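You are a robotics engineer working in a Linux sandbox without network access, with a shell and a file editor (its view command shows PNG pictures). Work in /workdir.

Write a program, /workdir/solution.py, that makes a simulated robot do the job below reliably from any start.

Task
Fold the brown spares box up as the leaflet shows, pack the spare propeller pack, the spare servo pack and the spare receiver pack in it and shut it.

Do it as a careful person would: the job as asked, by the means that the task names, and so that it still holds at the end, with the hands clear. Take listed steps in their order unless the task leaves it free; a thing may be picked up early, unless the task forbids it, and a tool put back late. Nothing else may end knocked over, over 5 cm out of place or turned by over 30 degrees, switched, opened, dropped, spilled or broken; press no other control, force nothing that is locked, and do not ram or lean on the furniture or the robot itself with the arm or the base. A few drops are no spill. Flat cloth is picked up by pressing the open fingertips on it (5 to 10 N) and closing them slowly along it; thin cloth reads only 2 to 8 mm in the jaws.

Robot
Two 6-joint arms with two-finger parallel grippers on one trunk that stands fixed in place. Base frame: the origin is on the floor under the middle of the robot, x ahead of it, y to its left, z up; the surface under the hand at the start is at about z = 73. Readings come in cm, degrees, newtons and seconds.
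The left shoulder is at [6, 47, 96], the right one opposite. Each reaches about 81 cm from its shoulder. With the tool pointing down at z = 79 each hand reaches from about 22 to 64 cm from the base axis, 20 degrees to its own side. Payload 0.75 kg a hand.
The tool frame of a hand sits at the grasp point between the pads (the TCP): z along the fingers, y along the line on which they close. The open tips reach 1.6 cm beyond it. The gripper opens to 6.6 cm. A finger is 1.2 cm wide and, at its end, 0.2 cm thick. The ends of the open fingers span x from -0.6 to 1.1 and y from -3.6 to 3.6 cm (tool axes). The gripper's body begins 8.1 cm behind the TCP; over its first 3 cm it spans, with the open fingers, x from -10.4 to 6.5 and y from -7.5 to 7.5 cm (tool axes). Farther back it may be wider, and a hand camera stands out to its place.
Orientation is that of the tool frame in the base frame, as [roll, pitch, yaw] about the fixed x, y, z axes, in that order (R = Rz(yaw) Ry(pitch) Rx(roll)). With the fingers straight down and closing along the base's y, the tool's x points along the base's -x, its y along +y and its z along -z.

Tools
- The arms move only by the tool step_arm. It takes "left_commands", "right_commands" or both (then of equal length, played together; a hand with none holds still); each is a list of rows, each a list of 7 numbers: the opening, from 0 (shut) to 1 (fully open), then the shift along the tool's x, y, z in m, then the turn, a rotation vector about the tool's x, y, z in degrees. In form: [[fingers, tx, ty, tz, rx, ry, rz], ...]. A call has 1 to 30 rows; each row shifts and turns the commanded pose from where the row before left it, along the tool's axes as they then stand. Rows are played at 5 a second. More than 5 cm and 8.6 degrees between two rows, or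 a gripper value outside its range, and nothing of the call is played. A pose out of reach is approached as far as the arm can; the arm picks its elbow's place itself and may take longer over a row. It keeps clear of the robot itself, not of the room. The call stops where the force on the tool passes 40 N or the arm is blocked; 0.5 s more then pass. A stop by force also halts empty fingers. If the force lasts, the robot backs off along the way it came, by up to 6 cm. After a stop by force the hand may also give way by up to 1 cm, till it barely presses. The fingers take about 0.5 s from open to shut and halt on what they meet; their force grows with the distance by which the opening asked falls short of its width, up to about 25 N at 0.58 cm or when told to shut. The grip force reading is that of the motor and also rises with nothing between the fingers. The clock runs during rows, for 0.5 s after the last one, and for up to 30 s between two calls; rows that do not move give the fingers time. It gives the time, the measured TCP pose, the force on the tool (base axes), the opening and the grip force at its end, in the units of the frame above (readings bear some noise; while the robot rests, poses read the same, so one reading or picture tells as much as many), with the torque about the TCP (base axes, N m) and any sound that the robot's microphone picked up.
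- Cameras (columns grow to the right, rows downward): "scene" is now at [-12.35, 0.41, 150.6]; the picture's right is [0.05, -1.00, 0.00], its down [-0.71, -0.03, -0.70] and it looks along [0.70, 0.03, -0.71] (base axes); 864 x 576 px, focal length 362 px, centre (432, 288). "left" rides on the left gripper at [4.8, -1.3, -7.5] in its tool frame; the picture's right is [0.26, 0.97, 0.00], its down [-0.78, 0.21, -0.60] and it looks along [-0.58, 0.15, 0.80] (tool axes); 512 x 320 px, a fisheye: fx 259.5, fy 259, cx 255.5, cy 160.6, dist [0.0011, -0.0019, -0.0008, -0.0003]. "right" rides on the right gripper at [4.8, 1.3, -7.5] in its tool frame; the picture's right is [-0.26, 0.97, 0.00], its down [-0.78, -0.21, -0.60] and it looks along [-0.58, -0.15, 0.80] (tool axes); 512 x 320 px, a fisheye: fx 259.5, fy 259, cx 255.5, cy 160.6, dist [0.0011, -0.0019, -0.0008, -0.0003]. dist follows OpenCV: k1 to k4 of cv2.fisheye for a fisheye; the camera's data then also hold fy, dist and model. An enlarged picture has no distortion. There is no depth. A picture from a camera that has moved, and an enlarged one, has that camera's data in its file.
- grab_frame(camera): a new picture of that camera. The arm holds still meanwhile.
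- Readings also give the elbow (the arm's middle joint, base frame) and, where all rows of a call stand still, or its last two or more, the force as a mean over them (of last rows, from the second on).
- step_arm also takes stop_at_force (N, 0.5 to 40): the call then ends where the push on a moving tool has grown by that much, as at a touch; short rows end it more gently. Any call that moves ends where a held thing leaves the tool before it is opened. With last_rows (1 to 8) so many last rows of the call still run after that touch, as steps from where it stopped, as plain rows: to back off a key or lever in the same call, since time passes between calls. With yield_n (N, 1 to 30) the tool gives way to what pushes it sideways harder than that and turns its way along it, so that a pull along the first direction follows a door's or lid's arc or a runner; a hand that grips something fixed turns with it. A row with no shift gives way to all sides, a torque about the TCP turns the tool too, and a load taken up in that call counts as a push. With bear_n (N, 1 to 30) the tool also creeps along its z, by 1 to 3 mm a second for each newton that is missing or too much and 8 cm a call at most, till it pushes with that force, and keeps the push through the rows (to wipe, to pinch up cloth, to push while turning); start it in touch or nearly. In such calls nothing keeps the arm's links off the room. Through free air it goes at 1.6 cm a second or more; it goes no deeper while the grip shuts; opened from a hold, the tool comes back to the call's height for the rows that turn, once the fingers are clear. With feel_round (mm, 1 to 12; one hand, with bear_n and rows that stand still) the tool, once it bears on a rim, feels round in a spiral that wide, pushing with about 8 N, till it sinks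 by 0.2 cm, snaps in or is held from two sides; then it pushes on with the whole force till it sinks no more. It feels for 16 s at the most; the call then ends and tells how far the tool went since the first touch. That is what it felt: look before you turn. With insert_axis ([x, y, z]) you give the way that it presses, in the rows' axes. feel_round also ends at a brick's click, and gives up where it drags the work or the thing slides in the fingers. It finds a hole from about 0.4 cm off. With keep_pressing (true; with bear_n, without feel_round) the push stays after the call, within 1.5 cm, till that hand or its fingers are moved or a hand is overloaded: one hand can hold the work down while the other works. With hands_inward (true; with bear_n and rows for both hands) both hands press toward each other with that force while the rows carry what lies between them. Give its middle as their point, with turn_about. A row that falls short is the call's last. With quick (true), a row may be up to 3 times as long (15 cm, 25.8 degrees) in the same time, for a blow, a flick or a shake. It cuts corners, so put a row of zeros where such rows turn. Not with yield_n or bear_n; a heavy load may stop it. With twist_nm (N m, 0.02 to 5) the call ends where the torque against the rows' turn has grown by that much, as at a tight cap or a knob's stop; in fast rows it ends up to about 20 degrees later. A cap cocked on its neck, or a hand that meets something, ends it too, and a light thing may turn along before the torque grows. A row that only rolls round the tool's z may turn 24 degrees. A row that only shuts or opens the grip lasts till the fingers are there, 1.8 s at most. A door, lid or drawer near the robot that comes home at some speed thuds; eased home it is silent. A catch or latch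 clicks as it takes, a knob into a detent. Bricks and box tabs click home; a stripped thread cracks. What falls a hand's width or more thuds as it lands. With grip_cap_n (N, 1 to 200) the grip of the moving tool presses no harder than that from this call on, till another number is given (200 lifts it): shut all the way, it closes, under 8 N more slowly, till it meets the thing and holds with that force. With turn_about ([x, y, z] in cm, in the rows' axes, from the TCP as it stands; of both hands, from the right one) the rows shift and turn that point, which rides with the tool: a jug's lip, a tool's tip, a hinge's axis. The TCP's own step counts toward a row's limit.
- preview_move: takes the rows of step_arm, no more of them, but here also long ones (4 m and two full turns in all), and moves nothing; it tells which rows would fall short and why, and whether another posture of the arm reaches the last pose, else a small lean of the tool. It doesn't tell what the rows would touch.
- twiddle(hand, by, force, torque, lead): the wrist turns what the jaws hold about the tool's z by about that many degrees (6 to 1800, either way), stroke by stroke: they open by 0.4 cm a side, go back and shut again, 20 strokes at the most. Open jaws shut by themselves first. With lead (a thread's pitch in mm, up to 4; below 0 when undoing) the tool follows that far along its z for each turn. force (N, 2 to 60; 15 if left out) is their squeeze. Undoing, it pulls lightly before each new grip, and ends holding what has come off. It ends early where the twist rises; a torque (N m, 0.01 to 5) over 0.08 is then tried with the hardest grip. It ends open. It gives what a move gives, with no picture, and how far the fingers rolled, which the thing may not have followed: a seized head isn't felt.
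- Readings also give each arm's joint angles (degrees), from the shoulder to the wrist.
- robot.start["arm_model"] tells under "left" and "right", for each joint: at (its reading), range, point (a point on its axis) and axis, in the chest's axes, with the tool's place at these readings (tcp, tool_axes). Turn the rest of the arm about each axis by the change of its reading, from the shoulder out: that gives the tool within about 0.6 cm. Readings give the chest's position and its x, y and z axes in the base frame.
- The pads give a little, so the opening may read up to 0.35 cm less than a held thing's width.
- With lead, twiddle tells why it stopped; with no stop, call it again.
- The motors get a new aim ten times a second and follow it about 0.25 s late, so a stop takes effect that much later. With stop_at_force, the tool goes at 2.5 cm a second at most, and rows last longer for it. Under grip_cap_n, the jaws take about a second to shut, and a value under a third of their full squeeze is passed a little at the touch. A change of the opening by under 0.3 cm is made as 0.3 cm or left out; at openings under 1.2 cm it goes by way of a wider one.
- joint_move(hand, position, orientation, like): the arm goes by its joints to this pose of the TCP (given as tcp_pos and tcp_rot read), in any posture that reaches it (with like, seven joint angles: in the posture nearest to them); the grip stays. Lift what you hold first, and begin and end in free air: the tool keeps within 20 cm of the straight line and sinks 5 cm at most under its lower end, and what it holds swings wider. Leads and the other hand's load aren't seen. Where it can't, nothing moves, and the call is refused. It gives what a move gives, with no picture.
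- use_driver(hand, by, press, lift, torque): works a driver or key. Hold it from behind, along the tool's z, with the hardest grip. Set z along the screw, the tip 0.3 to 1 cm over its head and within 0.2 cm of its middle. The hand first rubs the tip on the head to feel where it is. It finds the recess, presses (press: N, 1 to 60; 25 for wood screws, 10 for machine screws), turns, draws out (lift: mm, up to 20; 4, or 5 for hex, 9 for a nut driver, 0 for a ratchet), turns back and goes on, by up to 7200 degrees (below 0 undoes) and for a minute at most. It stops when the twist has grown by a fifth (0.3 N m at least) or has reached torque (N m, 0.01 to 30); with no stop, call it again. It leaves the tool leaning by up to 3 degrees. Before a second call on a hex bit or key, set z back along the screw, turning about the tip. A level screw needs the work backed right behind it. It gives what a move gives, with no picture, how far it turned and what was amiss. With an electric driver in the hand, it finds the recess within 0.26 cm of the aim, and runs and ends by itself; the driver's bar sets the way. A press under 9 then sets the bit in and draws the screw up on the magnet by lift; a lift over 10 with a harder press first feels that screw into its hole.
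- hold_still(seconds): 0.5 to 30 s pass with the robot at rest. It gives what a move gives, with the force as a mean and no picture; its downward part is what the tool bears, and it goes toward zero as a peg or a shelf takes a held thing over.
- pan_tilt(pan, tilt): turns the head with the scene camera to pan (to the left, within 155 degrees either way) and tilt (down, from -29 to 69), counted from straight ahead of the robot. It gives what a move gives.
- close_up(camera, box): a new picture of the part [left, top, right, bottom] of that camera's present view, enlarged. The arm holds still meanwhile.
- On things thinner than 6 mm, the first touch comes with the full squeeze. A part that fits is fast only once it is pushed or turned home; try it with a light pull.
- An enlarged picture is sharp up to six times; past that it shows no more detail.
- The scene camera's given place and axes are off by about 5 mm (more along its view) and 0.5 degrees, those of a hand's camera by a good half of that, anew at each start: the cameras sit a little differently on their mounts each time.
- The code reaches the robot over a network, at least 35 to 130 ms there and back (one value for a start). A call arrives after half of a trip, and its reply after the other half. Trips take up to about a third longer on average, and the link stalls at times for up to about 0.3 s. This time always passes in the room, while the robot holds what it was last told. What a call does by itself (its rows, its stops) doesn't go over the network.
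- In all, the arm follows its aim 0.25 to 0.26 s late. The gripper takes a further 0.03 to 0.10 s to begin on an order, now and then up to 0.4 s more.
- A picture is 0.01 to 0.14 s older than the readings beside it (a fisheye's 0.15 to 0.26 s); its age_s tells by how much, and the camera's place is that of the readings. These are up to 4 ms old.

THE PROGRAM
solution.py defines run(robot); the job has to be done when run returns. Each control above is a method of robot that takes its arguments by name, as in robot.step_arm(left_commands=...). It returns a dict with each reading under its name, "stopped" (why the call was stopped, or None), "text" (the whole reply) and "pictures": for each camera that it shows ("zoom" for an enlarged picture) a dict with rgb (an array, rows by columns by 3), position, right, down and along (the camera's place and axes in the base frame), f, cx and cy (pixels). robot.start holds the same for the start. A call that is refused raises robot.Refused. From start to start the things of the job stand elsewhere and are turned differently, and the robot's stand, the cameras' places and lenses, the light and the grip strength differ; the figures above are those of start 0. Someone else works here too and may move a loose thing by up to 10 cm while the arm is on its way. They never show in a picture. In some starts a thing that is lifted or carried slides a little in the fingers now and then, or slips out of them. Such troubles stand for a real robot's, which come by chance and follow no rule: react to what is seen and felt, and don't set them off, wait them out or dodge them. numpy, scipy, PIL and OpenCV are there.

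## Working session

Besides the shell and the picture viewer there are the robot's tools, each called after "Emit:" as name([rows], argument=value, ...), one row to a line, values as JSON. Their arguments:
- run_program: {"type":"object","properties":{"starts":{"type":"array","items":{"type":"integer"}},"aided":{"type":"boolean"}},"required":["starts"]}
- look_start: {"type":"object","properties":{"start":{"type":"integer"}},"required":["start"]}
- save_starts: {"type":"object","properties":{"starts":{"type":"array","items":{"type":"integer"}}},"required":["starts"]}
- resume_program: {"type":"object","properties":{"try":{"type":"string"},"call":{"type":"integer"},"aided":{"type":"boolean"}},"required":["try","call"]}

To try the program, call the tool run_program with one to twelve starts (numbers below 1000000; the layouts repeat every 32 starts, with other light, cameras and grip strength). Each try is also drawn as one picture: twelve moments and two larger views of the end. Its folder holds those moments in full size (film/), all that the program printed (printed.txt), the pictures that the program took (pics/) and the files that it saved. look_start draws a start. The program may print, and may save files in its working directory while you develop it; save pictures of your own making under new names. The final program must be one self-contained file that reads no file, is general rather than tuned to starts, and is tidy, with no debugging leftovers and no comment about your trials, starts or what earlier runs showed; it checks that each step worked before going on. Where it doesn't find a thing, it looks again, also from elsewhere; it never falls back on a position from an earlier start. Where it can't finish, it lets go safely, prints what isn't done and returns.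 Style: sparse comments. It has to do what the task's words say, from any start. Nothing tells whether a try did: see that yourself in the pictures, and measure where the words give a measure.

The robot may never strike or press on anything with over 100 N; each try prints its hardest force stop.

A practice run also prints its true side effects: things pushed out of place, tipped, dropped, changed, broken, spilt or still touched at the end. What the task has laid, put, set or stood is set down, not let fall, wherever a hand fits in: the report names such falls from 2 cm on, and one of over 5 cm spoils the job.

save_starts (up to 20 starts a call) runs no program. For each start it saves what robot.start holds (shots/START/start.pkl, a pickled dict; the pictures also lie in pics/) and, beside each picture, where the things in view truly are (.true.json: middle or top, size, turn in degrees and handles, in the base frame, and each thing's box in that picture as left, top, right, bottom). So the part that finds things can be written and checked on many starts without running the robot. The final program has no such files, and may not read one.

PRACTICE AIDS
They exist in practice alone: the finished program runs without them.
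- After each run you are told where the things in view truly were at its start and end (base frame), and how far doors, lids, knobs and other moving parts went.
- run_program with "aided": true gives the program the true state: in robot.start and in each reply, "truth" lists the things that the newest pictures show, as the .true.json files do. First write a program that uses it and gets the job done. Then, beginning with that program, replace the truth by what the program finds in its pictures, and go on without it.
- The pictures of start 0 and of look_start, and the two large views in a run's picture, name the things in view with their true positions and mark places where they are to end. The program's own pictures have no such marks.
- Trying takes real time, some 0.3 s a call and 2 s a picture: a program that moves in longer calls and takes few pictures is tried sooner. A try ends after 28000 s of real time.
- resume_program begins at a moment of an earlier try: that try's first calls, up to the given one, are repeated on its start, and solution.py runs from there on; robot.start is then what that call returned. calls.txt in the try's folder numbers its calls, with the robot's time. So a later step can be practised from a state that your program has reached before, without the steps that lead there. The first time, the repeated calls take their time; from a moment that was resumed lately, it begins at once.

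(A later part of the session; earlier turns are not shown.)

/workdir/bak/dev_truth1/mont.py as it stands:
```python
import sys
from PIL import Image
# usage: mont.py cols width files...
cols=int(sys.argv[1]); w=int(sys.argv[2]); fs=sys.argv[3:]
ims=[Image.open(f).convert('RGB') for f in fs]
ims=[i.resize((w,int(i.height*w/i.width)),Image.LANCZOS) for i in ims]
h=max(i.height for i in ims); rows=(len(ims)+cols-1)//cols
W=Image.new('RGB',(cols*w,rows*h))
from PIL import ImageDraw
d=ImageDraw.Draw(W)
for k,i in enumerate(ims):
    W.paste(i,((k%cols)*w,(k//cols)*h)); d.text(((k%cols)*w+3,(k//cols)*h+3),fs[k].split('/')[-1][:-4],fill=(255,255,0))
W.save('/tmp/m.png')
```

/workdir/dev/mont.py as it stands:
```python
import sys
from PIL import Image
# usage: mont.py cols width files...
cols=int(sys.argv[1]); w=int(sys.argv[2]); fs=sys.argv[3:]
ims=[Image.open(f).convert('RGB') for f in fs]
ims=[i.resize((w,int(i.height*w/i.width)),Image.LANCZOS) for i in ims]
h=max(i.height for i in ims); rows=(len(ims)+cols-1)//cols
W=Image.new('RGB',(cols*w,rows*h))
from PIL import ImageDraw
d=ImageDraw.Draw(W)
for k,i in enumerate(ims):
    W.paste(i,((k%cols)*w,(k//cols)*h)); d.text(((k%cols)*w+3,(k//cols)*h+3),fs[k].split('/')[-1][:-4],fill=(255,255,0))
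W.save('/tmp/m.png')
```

Emit:
resume_program(try="081_start2", call=135, aided=true)

```text
start 2: the program ran to its end; ended at 328 s after 104 calls; force stops 0; side effects: none; picture: runs/082_start2/film.png
truly, at the start (base frame, cm): brown spares box middle [38.3, 6.2, 73.1], turned -179.0 degrees; spare propeller pack middle [46.5, -38.0, 73.9], turned -42.0 degrees; brown spares box inside top [38.3, 6.0, 73.3], turned -179.0 degrees; spare servo pack middle [47.6, 32.6, 74.0], turned 152.0 degrees; spare receiver pack middle [58.7, 33.4, 74.0], turned -3.0 degrees; brown spares box inner wall middle [38.0, 23.1, 73.1], turned to 0.0 degrees (shut 90.0, open 0.0); brown spares box wall top middle [38.1, 20.4, 73.1], turned to -0.0 degrees (shut 90.0, open 0.0); brown spares box front wall middle [38.1, 17.7, 73.1], turned to -0.0 degrees (shut 90.0, open 0.0); brown spares box back wall middle [38.5, -5.3, 73.1], turned to -0.0 degrees (shut 90.0, open 0.0); brown spares box right front ear middle [27.1, 17.8, 73.1], turned to -0.0 degrees (shut 90.0, open 0.0); brown spares box right back ear middle [27.5, -5.5, 73.1], turned to 0.0 degrees (shut 90.0, open 0.0); brown spares box left front ear middle [49.1, 18.2, 73.1], turned to -0.0 degrees (shut 90.0, open 0.0); brown spares box lid middle [38.7, -16.3, 73.1], turned to 0.0 degrees (shut 90.0, open 0.0); brown spares box right lid wing middle [28.7, -16.8, 73.1], turned to 0.0 degrees (shut 90.0, open 0.0); brown spares box right side middle [27.3, 6.0, 73.1], turned to 0.0 degrees (shut 90.0, open 0.0); brown spares box left back ear middle [49.5, -5.1, 73.1], turned to 0.0 degrees (shut 90.0, open 0.0)
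truly, at the end (base frame, cm): brown spares box middle [36.3, 2.2, 73.1], turned -178.0 degrees; spare propeller pack middle [46.1, -39.6, 73.9], turned -135.0 degrees; brown spares box inside top [36.3, 2.0, 73.3], turned -178.0 degrees; spare servo pack middle [47.6, 32.6, 74.0], turned 152.0 degrees; spare receiver pack middle [58.7, 33.4, 74.0], turned -3.0 degrees; brown spares box left side middle [47.3, 2.5, 73.4], turned to 6.9 degrees (shut 90.0, open 0.0); brown spares box left front ear middle [46.9, 14.3, 73.4], turned to 0.0 degrees (shut 90.0, open 0.0); brown spares box back wall middle [36.7, -9.4, 73.1], turned to -0.0 degrees (shut 90.0, open 0.0); brown spares box right side middle [27.5, 1.9, 75.5], turned to 87.1 degrees (shut 90.0, open 0.0); brown spares box right back ear middle [27.0, -9.5, 75.4], turned to -19.4 degrees (shut 90.0, open 0.0); brown spares box left back ear middle [47.7, -8.9, 73.5], turned to 0.5 degrees (shut 90.0, open 0.0); brown spares box front wall middle [35.9, 13.7, 73.2], turned to 0.4 degrees (shut 90.0, open 0.0); brown spares box wall top middle [35.8, 16.4, 73.2], turned to -0.0 degrees (shut 90.0, open 0.0); brown spares box inner wall middle [35.8, 19.0, 73.2], turned to -0.0 degrees (shut 90.0, open 0.0); brown spares box lid middle [37.1, -20.3, 73.1], turned to 0.0 degrees (shut 90.0, open 0.0); brown spares box right front ear middle [26.2, 13.4, 75.5], turned to -19.3 degrees (shut 90.0, open 0.0)
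truly, parts that move: brown spares box inner wall turns from 90 (shut) to 0 (open) degrees: 0 at the start, 0 to 0 on the way, -0 at the end; brown spares box wall top turns from 90 (shut) to 0 (open) degrees: -0 at the start, -0 to -0 on the way, -0 at the end; brown spares box front wall turns from 90 (shut) to 0 (open) degrees: -0 at the start, -0 to 0.4 on the way, 0.4 at the end; brown spares box back wall turns from 90 (shut) to 0 (open) degrees: -0 at the start, -0 to 0.1 on the way, -0 at the end; brown spares box right front ear turns from 90 (shut) to 0 (open) degrees: -0 at the start, -41.2 to -0 on the way, -19.3 at the end; brown spares box right back ear turns from 90 (shut) to 0 (open) degrees: 0 at the start, -41.2 to 0.1 on the way, -19.4 at the end; brown spares box left front ear turns from 90 (shut) to 0 (open) degrees: -0 at the start, -0 to -0 on the way, 0 at the end; brown spares box lid turns from 90 (shut) to 0 (open) degrees: 0 at the start, -0.1 to 0 on the way, 0 at the end
```

```bash
cd /workdir && cat $(ls -d runs/* | tail -1)/log.txt | cut -c1-160
```

```text
 140 look 43.5,6.5,180 e[0.2 0.3 0.5] q0.87 rs=88 rfe=-20(+2) rbe=-20
 142 drag [-5 -0.8 0.6] [6 1.1 8] [1.4 -2.1 2.5] [7 2.4 11] 
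 144 look 38.3,3.1,180 e[0.3 0.3 0.8] q0.74 
 # {'ya': -4.5, 'yb': -0.5, 'lat': -3, 'share': 0.68, 'N': 15, 'gain': 0.4, 'lean': 12, 'yaw': 15}
  push a=-0.0 creep=0.1 x=13.21 y=-2.3 N=14 L=-1 V=-3 blank=[-1 1] 0.2 B=[-11 -0.1 17]
  ease a=0.0 creep=0.4 x=12.97 y=-3.7 N=20 L=-6 V=-0 blank=[-2 1] 0.3 B=[-10 1.4 17]
  4 a=1.5 creep=0.6 x=12.73 y=-5.1 N=19 L=-5 V=4 blank=[-4 1] 0.7 B=[-12 1 17]
  6 a=5.9 creep=0.5 x=12.67 y=-5.3 N=17 L=-4 V=5 blank=[-4 0] 0.7 B=[-8 1.7 18]
  11 a=9.5 creep=0.5 x=12.61 y=-5.4 N=18 L=-4 V=4 blank=[-4 0] 0.7 B=[-9 3 18]
  14 a=0.1 creep=10.8 x=9.39 y=21.6 N=7 L=-6 V=3 blank=[4 -4] -0.7 B=[-8 0.9 17]
 168 look 38.7,2.8,181 e[0.3 0.3 0.3] q0.75 
 # {'ya': -4.5, 'yb': -0.5, 'lat': 2, 'share': 0.68, 'N': 15, 'gain': 0.4, 'lean': 12, 'yaw': 15}
  push a=0.1 creep=0.0 x=13.44 y=-2.4 N=16 L=3 V=-1 blank=[1 3] -0.2 B=[-15 -3.3 24]
  ease a=3.2 creep=-0.1 x=13.42 y=-2.4 N=8 L=7 V=-0 blank=[1 3] -0.2 B=[-14 -3.8 23]
  4 a=7.8 creep=0.0 x=13.34 y=-2.5 N=17 L=2 V=4 blank=[0 3] 0.0 B=[-14 -2.5 23]
  12 a=15.8 creep=-0.3 x=13.24 y=-2.7 N=21 L=-1 V=6 blank=[0 3] 0.0 B=[-14 -2.9 22]
 188 look 38.9,3.1,181 e[0.4 0.3 0.4] q0.76 ls=3(-3)
 # {'ya': -3.5, 'yb': -1.2, 'lat': 0, 'share': 0.9, 'N': 15, 'gain': 0.4, 'lean': 12, 'yaw': 15}
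  push a=2.5 creep=-2.1 x=13.40 y=-3.4 N=20 L=0 V=-2 blank=[0 2] 0.0 B=[-13 0.1 22]
  ease a=2.5 creep=-2.0 x=13.38 y=-3.4 N=18 L=-1 V=2 blank=[0 2] 0.0 B=[-12 2 20]
  4 a=10.6 creep=-2.1 x=13.27 y=-3.6 N=22 L=-5 V=2 blank=[0 2] 0.0 B=[-12 1.7 20]
  12 a=16.5 creep=-2.1 x=13.15 y=-3.6 N=14 L=2 V=3 blank=[0 2] 0.0 B=[-12 0.5 21]
 215 drag [-4.7 -0.7 0.8] [5 0.1 5] [1.5 -1.3 2.7] [8 1.7 11] 
 217 look 37.2,2.5,181 e[0.4 0.3 -0.1] q0.74 
 # {'ya': -3.5, 'yb': -1.2, 'lat': 2, 'share': 0.9, 'N': 15, 'gain': 0.4, 'lean': 12, 'yaw': 15}
  push a=3.7 creep=-2.9 x=13.15 y=-1.0 N=18 L=-0 V=0 blank=[-1 1] 0.2 B=[-9 3.8 17]
  ease a=3.7 creep=-3.1 x=12.94 y=-1.0 N=23 L=-4 V=2 blank=[-3 0] 0.5 B=[-8 2.6 16]
  4 a=9.5 creep=-3.1 x=12.87 y=-1.1 N=19 L=0 V=4 blank=[-3 0] 0.5 B=[-9 2.9 18]
  10 a=17.9 creep=-3.1 x=12.73 y=-0.9 N=22 L=-2 V=3 blank=[-3 0] 0.5 B=[-10 2.1 17]
  18 a=23.8 creep=-3.2 x=12.57 y=-0.7 N=19 L=-2 V=5 blank=[-3 0] 0.5 B=[-8 2.1 16]
 239 look 36.8,2.5,182 e[0.5 0.3 -0.1] q0.70 ls=7(-7)
```

```bash
cd /workdir && sed -n '14,32p' runs/081_start18/log.txt | cut -c1-170; for s in 6 17 0; do grep -E "^ [0-9]+   [0-9]" runs/081_start$s/log.txt | head -4| cut -c1-100; done; grep -n -E "^(7[4-9]|13[4-9]|14[0-1]) " runs/081_start18/calls.txt | cut -c1-200 | head; for s in 6 17 28 0 18; do grep -h " drag " runs/081_start$s/log.txt | cut -c1-90; echo; done
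```

```text
 123 edge 0.12 [13.4 0.1] [-13 -4 1.8] [8 -3.8 23] 
 129 lift 3:[12.8,-5.2] 6:[15.9,-0.6] 10:[16.3,2.3] 14:[16.7,3.5] 19:[16.3,2.4] 0.32 3.41 [0.1 0.6 -0.1] rs=20
 133 look 44.2,5.5,177 e[-0.3 -0.5 0.2] q0.96 rs=4(+2)
 138   30 [12.9 1] [-15 5 -5] [0.9 0.7 -0.3] 
 139   60 [12.4 2.1] [-18 10 -0.6] [1.9 0.3 -0.5] 
  >>140 stopped in row 4 (right hand): the force on the tool passed its limit at 40 N (the readings are from after the
fold up the right side: stopped in row 4 (right hand): the force on the tool passed its limit at 40 N (the readings are from after the stop); the commanded pose is now th
 149 look 45.3,5.4,175 e[-0.2 -0.5 -0] q0.95 rs=28(+2) ls=0
 156 drag [4.3 3.4 2.8] [10 -0.2 9] [-1 0.8 1.8] [-6 -3.6 10] 
 158 look 44.4,5.3,177 e[-0.3 -0.5 0.1] q0.94 
 165 drag [4.1 1.6 2.9] [11 -1.4 9] [0 -0.7 1.9] [-6 -4.2 10] 
 177   30 [10.5 1.8] [-2.9 1.2 -6] [0.7 0.6 -0.4] 
 178   60 [9.9 2.9] [-4.3 2.6 -5] [0.7 0.6 -0.4] 
 179   105 [7.7 3.2] [-9 6 4.3] [0.8 0.6 -0.5] 
 180   133 [6.3 2.4] [-8 4.9 10] [0.8 0.6 -0.5] 
 190 pressed 6.28 2.36 [5.8 1.7] 8 [0.4 0.5 0.7] [-3.5 1.5 17] rs=154 rfe=-55 rbe=-55
 194 look 44.2,5.5,177 e[-0.3 -0.5 0.5] q0.77 rs=89 rfe=-27 rbe=-27(-4)
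== 2 fold up the right side @194
 201 drag [-1 -0 2.4] [7 1 9] [1.8 -1.1 1.9] [7 2.2 9] 
 150   30 [13 0.9] [-15 4.6 -6] [0.7 -0.4 -0.2] 
 151   60 [12.5 1.9] [-17 8 -1.9] [2.2 -0.9 0] 
 152   105 [8.6 2.9] [-11 3.5 4.2] [4.5 -2.5 -0.1] 
 153   133 [7.7 2] [-12 3.8 8] [4.6 -2.5 -0.2] 
 124   30 [12.8 1.1] [-14 6 -3.9] [0.4 0.1 -0.5] 
 125   60 [12.1 2.4] [-15 7 0.9] [0.6 0.1 -0.7] 
 126   105 [7.7 3.4] [-8 1.6 5] [0.6 0.2 -0.5] 
 127   133 [6.3 2.5] [-6 1.8 8] [0.7 0.2 -0.5] 
 124   30 [13 0.9] [-14 4.2 -5] [0.3 -0.3 -0.6] 
 125   60 [12.5 1.9] [-18 8 -2.4] [1.8 -0.6 -0.3] 
 126   105 [8.1 3.2] [-9 3.2 4] [3.6 -2.3 -0.3] 
 127   133 [6.5 2.4] [-6 1.5 6] [3.6 -2.2 -0.3] 
74:74 93.4 s grab_frame
75:75 93.6 s grab_frame
76:76 97.0 s step_arm
77:77 98.4 s step_arm
78:78 100.0 s step_arm
79:79 101.7 s step_arm
134:134 185.4 s step_arm
135:135 187.2 s step_arm
136:136 190.0 s step_arm
137:137 192.3 s step_arm
 78 drag [6 3.7 1.1] [-1.6 7 9] [-1.4 3 3.3] [-9 2.4 19] 
 87 drag [-0.3 -0.1 1.4] [7 1.7 8] [-2.7 5 3.1] [-11 1.5 20] 
 123 drag [-0.7 -0.4 1.1] [7 2.1 8] [0.9 2.6 3.5] [-5 2.9 15] 
 195 drag [-1.2 0.6 1.6] [8 0.1 9] [3.6 -0.6 3.2] [7 1.2 9] 
 204 drag [-3.6 -0.4 1.2] [8 -0.4 9] [0.7 1.1 3.3] [6 2.5 7] 
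 257 drag [0.2 1.3 1.2] [-5 8 12] [1.6 2.1 3.3] [7 5 11] 

 88 drag [1.4 0.6 0.9] [-10 0.9 16] [2.7 -4.7 1.4] [-6 -7 12] 
 97 drag [-1.7 -1.5 1] [-9 -0.4 16] [3.1 -1.9 1.4] [-5 -7 12] 
 149 drag [-1.3 0.7 1.4] [8 -1.3 8] [1 -0.3 1.9] [8 0.4 11] 
 187 drag [0.9 0.3 1.7] [5 -1.3 4.3] [-0.1 -0.6 1.9] [8 -0.5 11] 
 239 drag [1.4 1.4 1.4] [-5 9 14] [1.9 0.4 1.9] [7 3.9 10] 

 101 drag [-3.7 -1.6 2.2] [6 1.6 9] [-0.2 -2.2 0.7] [5 4.1 7] 
 110 drag [-2.3 -0.8 2.6] [7 1.5 9] [-1 -1.7 0.5] [4 3.5 4] 
 217 drag [1.5 0.5 1.5] [-10 0.7 16] [2.9 -3.3 0.4] [-8 -6 14] 
 273 drag [-1.8 -0.8 2.3] [8 0.6 9] [-1.6 -2.7 0.5] [7 2.1 9] 

 89 drag [-1.2 1.5 1] [8 -1.6 9] [0.4 -1.5 2.2] [7 0.6 5] 
 98 drag [-0.4 0.3 1.2] [9 -1.8 8] [1.6 -0.3 2.2] [-4 -2.9 10] 
 167 drag [-3 -0.5 1.1] [7 1 9] [0.2 -2.3 1.9] [6 2.4 8] 
 176 drag [-3.4 -0.7 1] [7 -0.1 8] [0.6 0.3 1.8] [7 2.8 8] 
 229 drag [-1.1 -0.1 1] [-7 7 12] [0.6 -1.1 1.7] [8 2.3 9] 

 93 drag [7 4.6 2.9] [6 -4.4 3.9] [1.3 -1.2 1.3] [-11 -4.3 17] 
 102 drag [2.6 2.5 2.7] [10 -1.3 9] [-1.7 1 1.7] [-8 -2.9 11] 
 111 drag [2 1.4 2.7] [11 -1.1 8] [-2.1 1.7 1.7] [-7 -3.3 10] 
 156 drag [4.3 3.4 2.8] [10 -0.2 9] [-1 0.8 1.8] [-6 -3.6 10] 
 165 drag [4.1 1.6 2.9] [11 -1.4 9] [0 -0.7 1.9] [-6 -4.2 10] 
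 201 drag [-1 -0 2.4] [7 1 9] [1.8 -1.1 1.9] [7 2.2 9] 
 210 drag [0.5 0.6 2.4] [8 0.1 9] [-1.2 1.3 1.7] [5 2.1 6] 
```

```bash
cd /workdir; sed -n '/^== 13/,$p' runs/081_start6/log.txt | head; sed -n '445,470p' runs/081_start6/calls.txt | tr '\n' ';'; ls runs/081_start6/pics | grep png | tail -12; grep -E "^ [0-9]+   [0-9]" runs/081_start0/log.txt | tail -4| cut -c1-100;  grep -E "^ [0-9]+   [0-9]" runs/081_start17/log.txt | tail -4| cut -c1-100; python3 dev/mont.py 2 640 $(ls runs/081_start6/pics/*left.png | tail -1) $(ls runs/081_start6/pics/*zoom.png | tail -2 | head -1) $(ls runs/081_start0/pics/*left.png | tail -1) $(ls runs/081_start17/pics/*zoom.png | tail -1)
```

```text
== 13 fold the flap @449
pack the servo pack: the servo pack does not come into the jaws
pack the servo pack: the servo pack does not come into the jaws
pack the servo pack: the servo pack does not come into the jaws
GAVE UP pack the servo pack
445 718.1 s step_arm;446 718.1 s grab_frame;447 722.9 s step_arm;448 722.9 s close_up;449 723.0 s grab_frame;450 728.1 s step_arm;451 728.2 s close_up;452 730.5 s joint_move;453 731.8 s joint_move;454 731.9 s close_up;455 733.4 s joint_move;456 736.9 s step_arm;457 737.0 s grab_frame;458 737.0 s close_up;459 739.2 s joint_move;460 740.1 s joint_move;461 743.8 s step_arm;462 743.9 s grab_frame;463 744.0 s close_up;464 746.1 s joint_move;465 747.0 s joint_move;466 750.6 s step_arm;467 750.6 s grab_frame;468 750.7 s close_up;469 752.8 s joint_move;470 753.7 s joint_move;589_zoom.png
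593_left.png
594_zoom.png
598_left.png
599_zoom.png
603_left.png
604_zoom.png
608_left.png
609_zoom.png
613_left.png
614_zoom.png
622_zoom.png
 203   30 [13.2 1.6] [20 -1.7 -4.2] [-1 0.6 -0.5] 
 204   60 [10.6 3.2] [8 2.2 -0.2] [-1 0.6 -0.5] 
 205   105 [6.9 2.7] [11 -6 -1.3] [-1 0.7 -0.4] 
 206   133 [6.5 2.5] [13 -5 2.3] [-1 0.8 -0.4] 
 213   30 [13.2 1.4] [18 -0.8 -4.2] [-0.8 -0.4 -0.3] 
 214   60 [11.1 3.3] [11 0.1 0.2] [-0.8 -0.4 -0.3] 
 215   105 [7 2.7] [11 -6 -0.8] [-0.8 -0.3 -0.3] 
 216   133 [6.5 2.5] [14 -8 2.7] [-0.8 -0.3 -0.3] 
```

View /tmp/m.png

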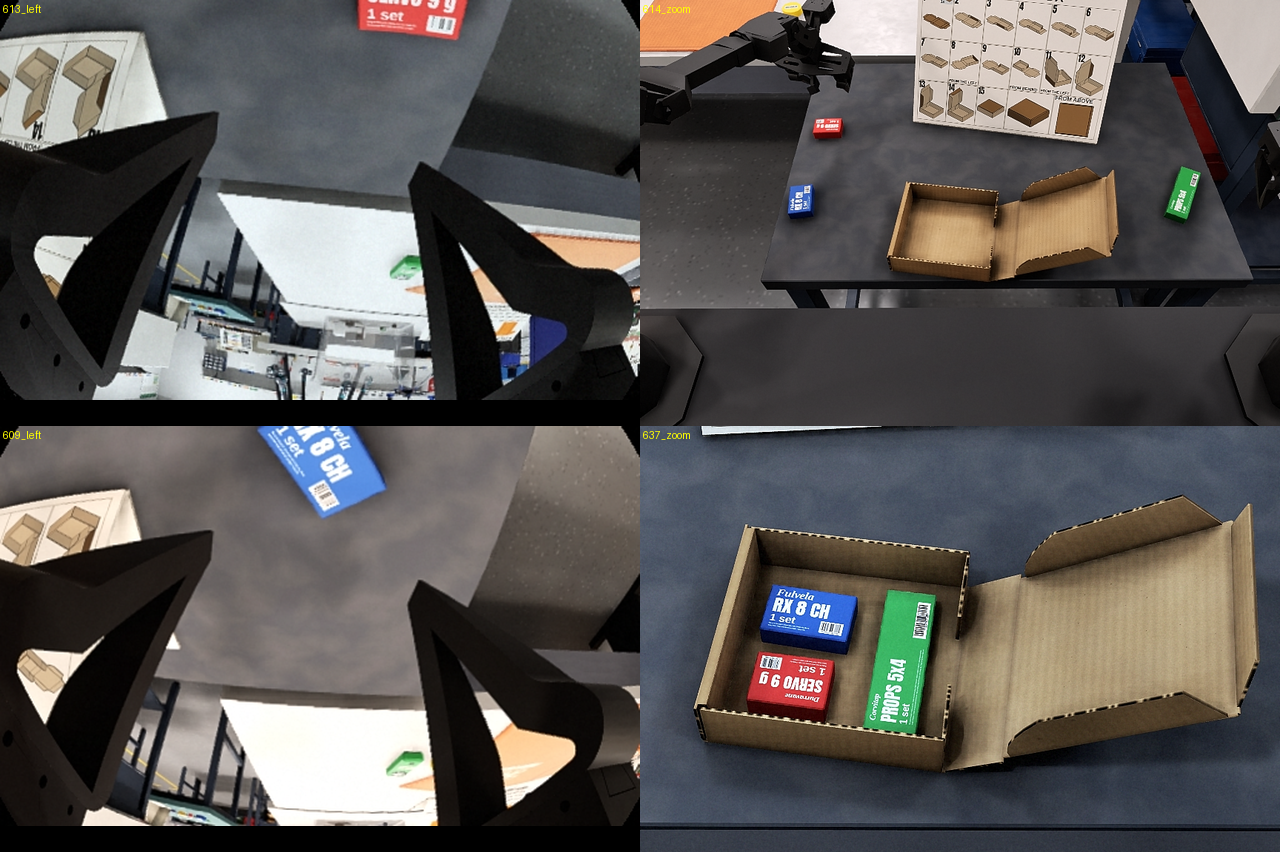

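```bash
cd /workdir && for s in 17 18 6 0; do sed -n '/^== 10/,/^== 13/p' runs/081_start$s/log.txt | grep -E "look|wing|flap" | cut -c1-130; echo; done; for s in 6 17 28 0 18; do sed -n '/^== 6/,/^== 7/p' runs/081_start$s/log.txt | grep -E "pinched|latch|click" | cut -c1-130;  done
```

```text
 398 look 38.0,2.9,180 e[-0.3 0 0.7] q0.78 
 402 wing 0.19 [-1.8 -3.4 -0.4] 
 405 turned 0.20 [-0.8 -0.5 2.8] lid=4 rw=151 flap=-49
 409 look 37.9,2.9,179 e[-0.3 0.1 -0.1] q0.69 bw=33 lid=4(-4) rw=87(-32) flap=-51(+31)
fold in the right wing: the wing springs back
 415 look 37.9,3.0,179 e[-0.3 0.2 0.1] q0.81 lid=1 rw=87 lw=0 flap=-26(+5)
== 11 fold in the right wing @415
 421 look 36.8,3.5,172 e[-0.3 0 0.1] q0.81 
 424 look 36.8,3.5,172 e[-0.3 0 0.4] q0.83 flap=-26(+2)
 425 wing 0.18 [-6 -4 -0.1] 
 428 turned 0.20 [4.7 5 -0.1] lid=7 lw=153 flap=-55
 432 look 37.0,3.5,172 e[-0.2 0 0.2] q0.83 bw=33 lid=7(-6) lw=88 flap=-55(+28)
== 12 fold in the left wing @432
 436 look 36.9,3.5,172 e[-0.3 0 0.1] q0.81 lid=1 flap=-30(+5)
 439 flap 0.19 [-3 -4.1 0.9] flap=100
 442 look 36.8,3.5,172 e[-0.4 0 0.1] q0.78 bw=33 flap=53
== 13 fold the flap @442

 409 look 38.1,3.0,180 e[-0.3 -0.3 -0.2] q0.78 
 413 wing 0.20 [-1.2 -2.9 0.8] 
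 416 turned 0.23 [-0.6 -0.8 3.3] rw=149 flap=-46
 420 look 37.9,3.1,179 e[-0.4 -0.2 -0.1] q0.54 bw=33 lid=4 rw=87(-32) flap=-48(+12)
fold in the right wing: the wing springs back
 426 look 37.9,3.1,179 e[-0.4 -0.2 -0] q0.77 rw=87 lw=0 flap=-24
== 11 fold in the right wing @426
 429 look 37.9,3.1,179 e[-0.4 -0.2 -0.1] q0.80 flap=-24(+4)
 432 look 36.9,3.5,172 e[-0.4 -0.3 0.2] q0.80 
 435 look 36.9,3.5,172 e[-0.4 -0.3 0.4] q0.78 lid=1
 436 wing 0.20 [-2 -2 1.3] 
 439 turned 0.23 [6 4.7 -1.4] lid=6 lw=152 flap=-52
 443 look 37.0,3.6,172 e[-0.3 -0.3 0.4] q0.76 bw=33 lid=6(-5) lw=88 flap=-53(+27)
== 12 fold in the left wing @443
 447 look 36.9,3.6,172 e[-0.4 -0.3 0.4] q0.68 lid=1 flap=-28(+2)
 450 flap 0.20 [-4 -4.1 0.3] flap=100
 453 look 36.9,3.6,172 e[-0.4 -0.3 -0.2] q0.72 bw=33 flap=53(+3)
== 13 fold the flap @453

 412 look 37.7,3.0,179 e[-0.2 0.4 0.5] q0.78 
 415 look 37.8,3.0,180 e[-0.1 0.4 0.7] q0.78 bw=-0(+35)
 416 wing 0.19 [-1.4 -3.6 -0.2] 
 419 turned 0.23 [-0.6 0.5 6] rw=151 flap=-52
 426 look 37.7,3.0,179 e[-0.1 0.4 0.9] q0.75 bw=33 lid=3(-2) rw=87 flap=-52(+28)
== 11 fold in the right wing @426
 428 look 37.2,3.3,172 e[-0.2 0.3 0.2] q0.84 flap=-27(+3)
 432 wing 0.19 [-6 -3.8 0.1] 
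 435 turned 0.23 [5 6 -0.9] lid=6 lw=152 flap=-54
 439 look 37.3,3.4,173 e[-0.1 0.5 0.6] q0.84 bw=33 lid=6(-5) lw=88 flap=-54(+28)
== 12 fold in the left wing @439
 443 look 37.3,3.3,172 e[-0.1 0.4 0.5] q0.73 lid=1 flap=-29(+4)
 446 flap 0.19 [-3.5 -3.1 -0.3] flap=101
 449 look 37.3,3.4,173 e[-0.2 0.4 0.7] q0.79 bw=33 flap=53
== 13 fold the flap @449

 391 look 37.9,3.2,180 e[-0.2 0.2 -0.1] q0.80 
 394 look 38.0,3.2,180 e[-0.2 0.2 0.2] q0.82 bw=-0(+35)
 395 wing 0.20 [-1.7 -3.8 -0.2] 
 398 turned 0.23 [-1.1 -0.8 3.5] rw=150 flap=-49
 405 look 37.9,3.2,180 e[-0.2 0.3 0.8] q0.79 bw=33 lid=3(-2) rw=87 flap=-50(+25)
== 11 fold in the right wing @405
 407 look 37.0,3.3,172 e[-0.2 0.2 0.8] q0.87 flap=-26
 411 wing 0.20 [-4.6 -3.6 0.2] 
 414 turned 0.23 [3.9 5 -0.4] lid=7 lw=152 flap=-48
 418 look 37.1,3.4,172 e[-0.2 0.3 0.3] q0.84 bw=33 lid=6(-5) lw=88 flap=-48(+23)
== 12 fold in the left wing @418
 422 look 37.1,3.3,172 e[-0.2 0.2 -0.1] q0.87 lid=1 flap=-26(+2)
 425 flap 0.20 [-2.8 -2.1 0.3] flap=100
 428 look 37.1,3.4,172 e[-0.2 0.3 1.1] q0.84 bw=33(-2) flap=53(+4)
== 13 fold the flap @428

  >>338  heard: click, click
 341 pinched [1.6 0.8 0.8 0.8] [-1.1 3.4 25] 1.13 21.50 fw=90 top=80 iw=101
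== 7 fold the top and the inner wall over, till the tabs click @345
 321 pinched [0.8 0.8] [-0.9 3.4 27] 1.38 24.70 fw=90 top=73 iw=107
  >>330  heard: click, click
 330 latch 12 [0.9 -2 15] [-0.3 9 5] 
== 7 fold the top and the inner wall over, till the tabs click @331
  >>354  heard: click, click
 355 pinched [0.9 0.8] [-0.4 2.2 26] 1.15 33.00 fw=90 top=80 iw=101
== 7 fold the top and the inner wall over, till the tabs click @359
 315 pinched [1.9 1.8 1.2 0.8 0.8 0.8] [-1.9 4.4 26] 1.24 24.70 fw=90 top=77 iw=103
  >>323  heard: click, click
== 7 fold the top and the inner wall over, till the tabs click @324
 338 pinched [1.5 0.8 0.8 0.8] [-1.7 5 26] 1.17 22.10 fw=90 top=78 iw=102
  >>339  heard: click, click
== 7 fold the top and the inner wall over, till the tabs click @342
```

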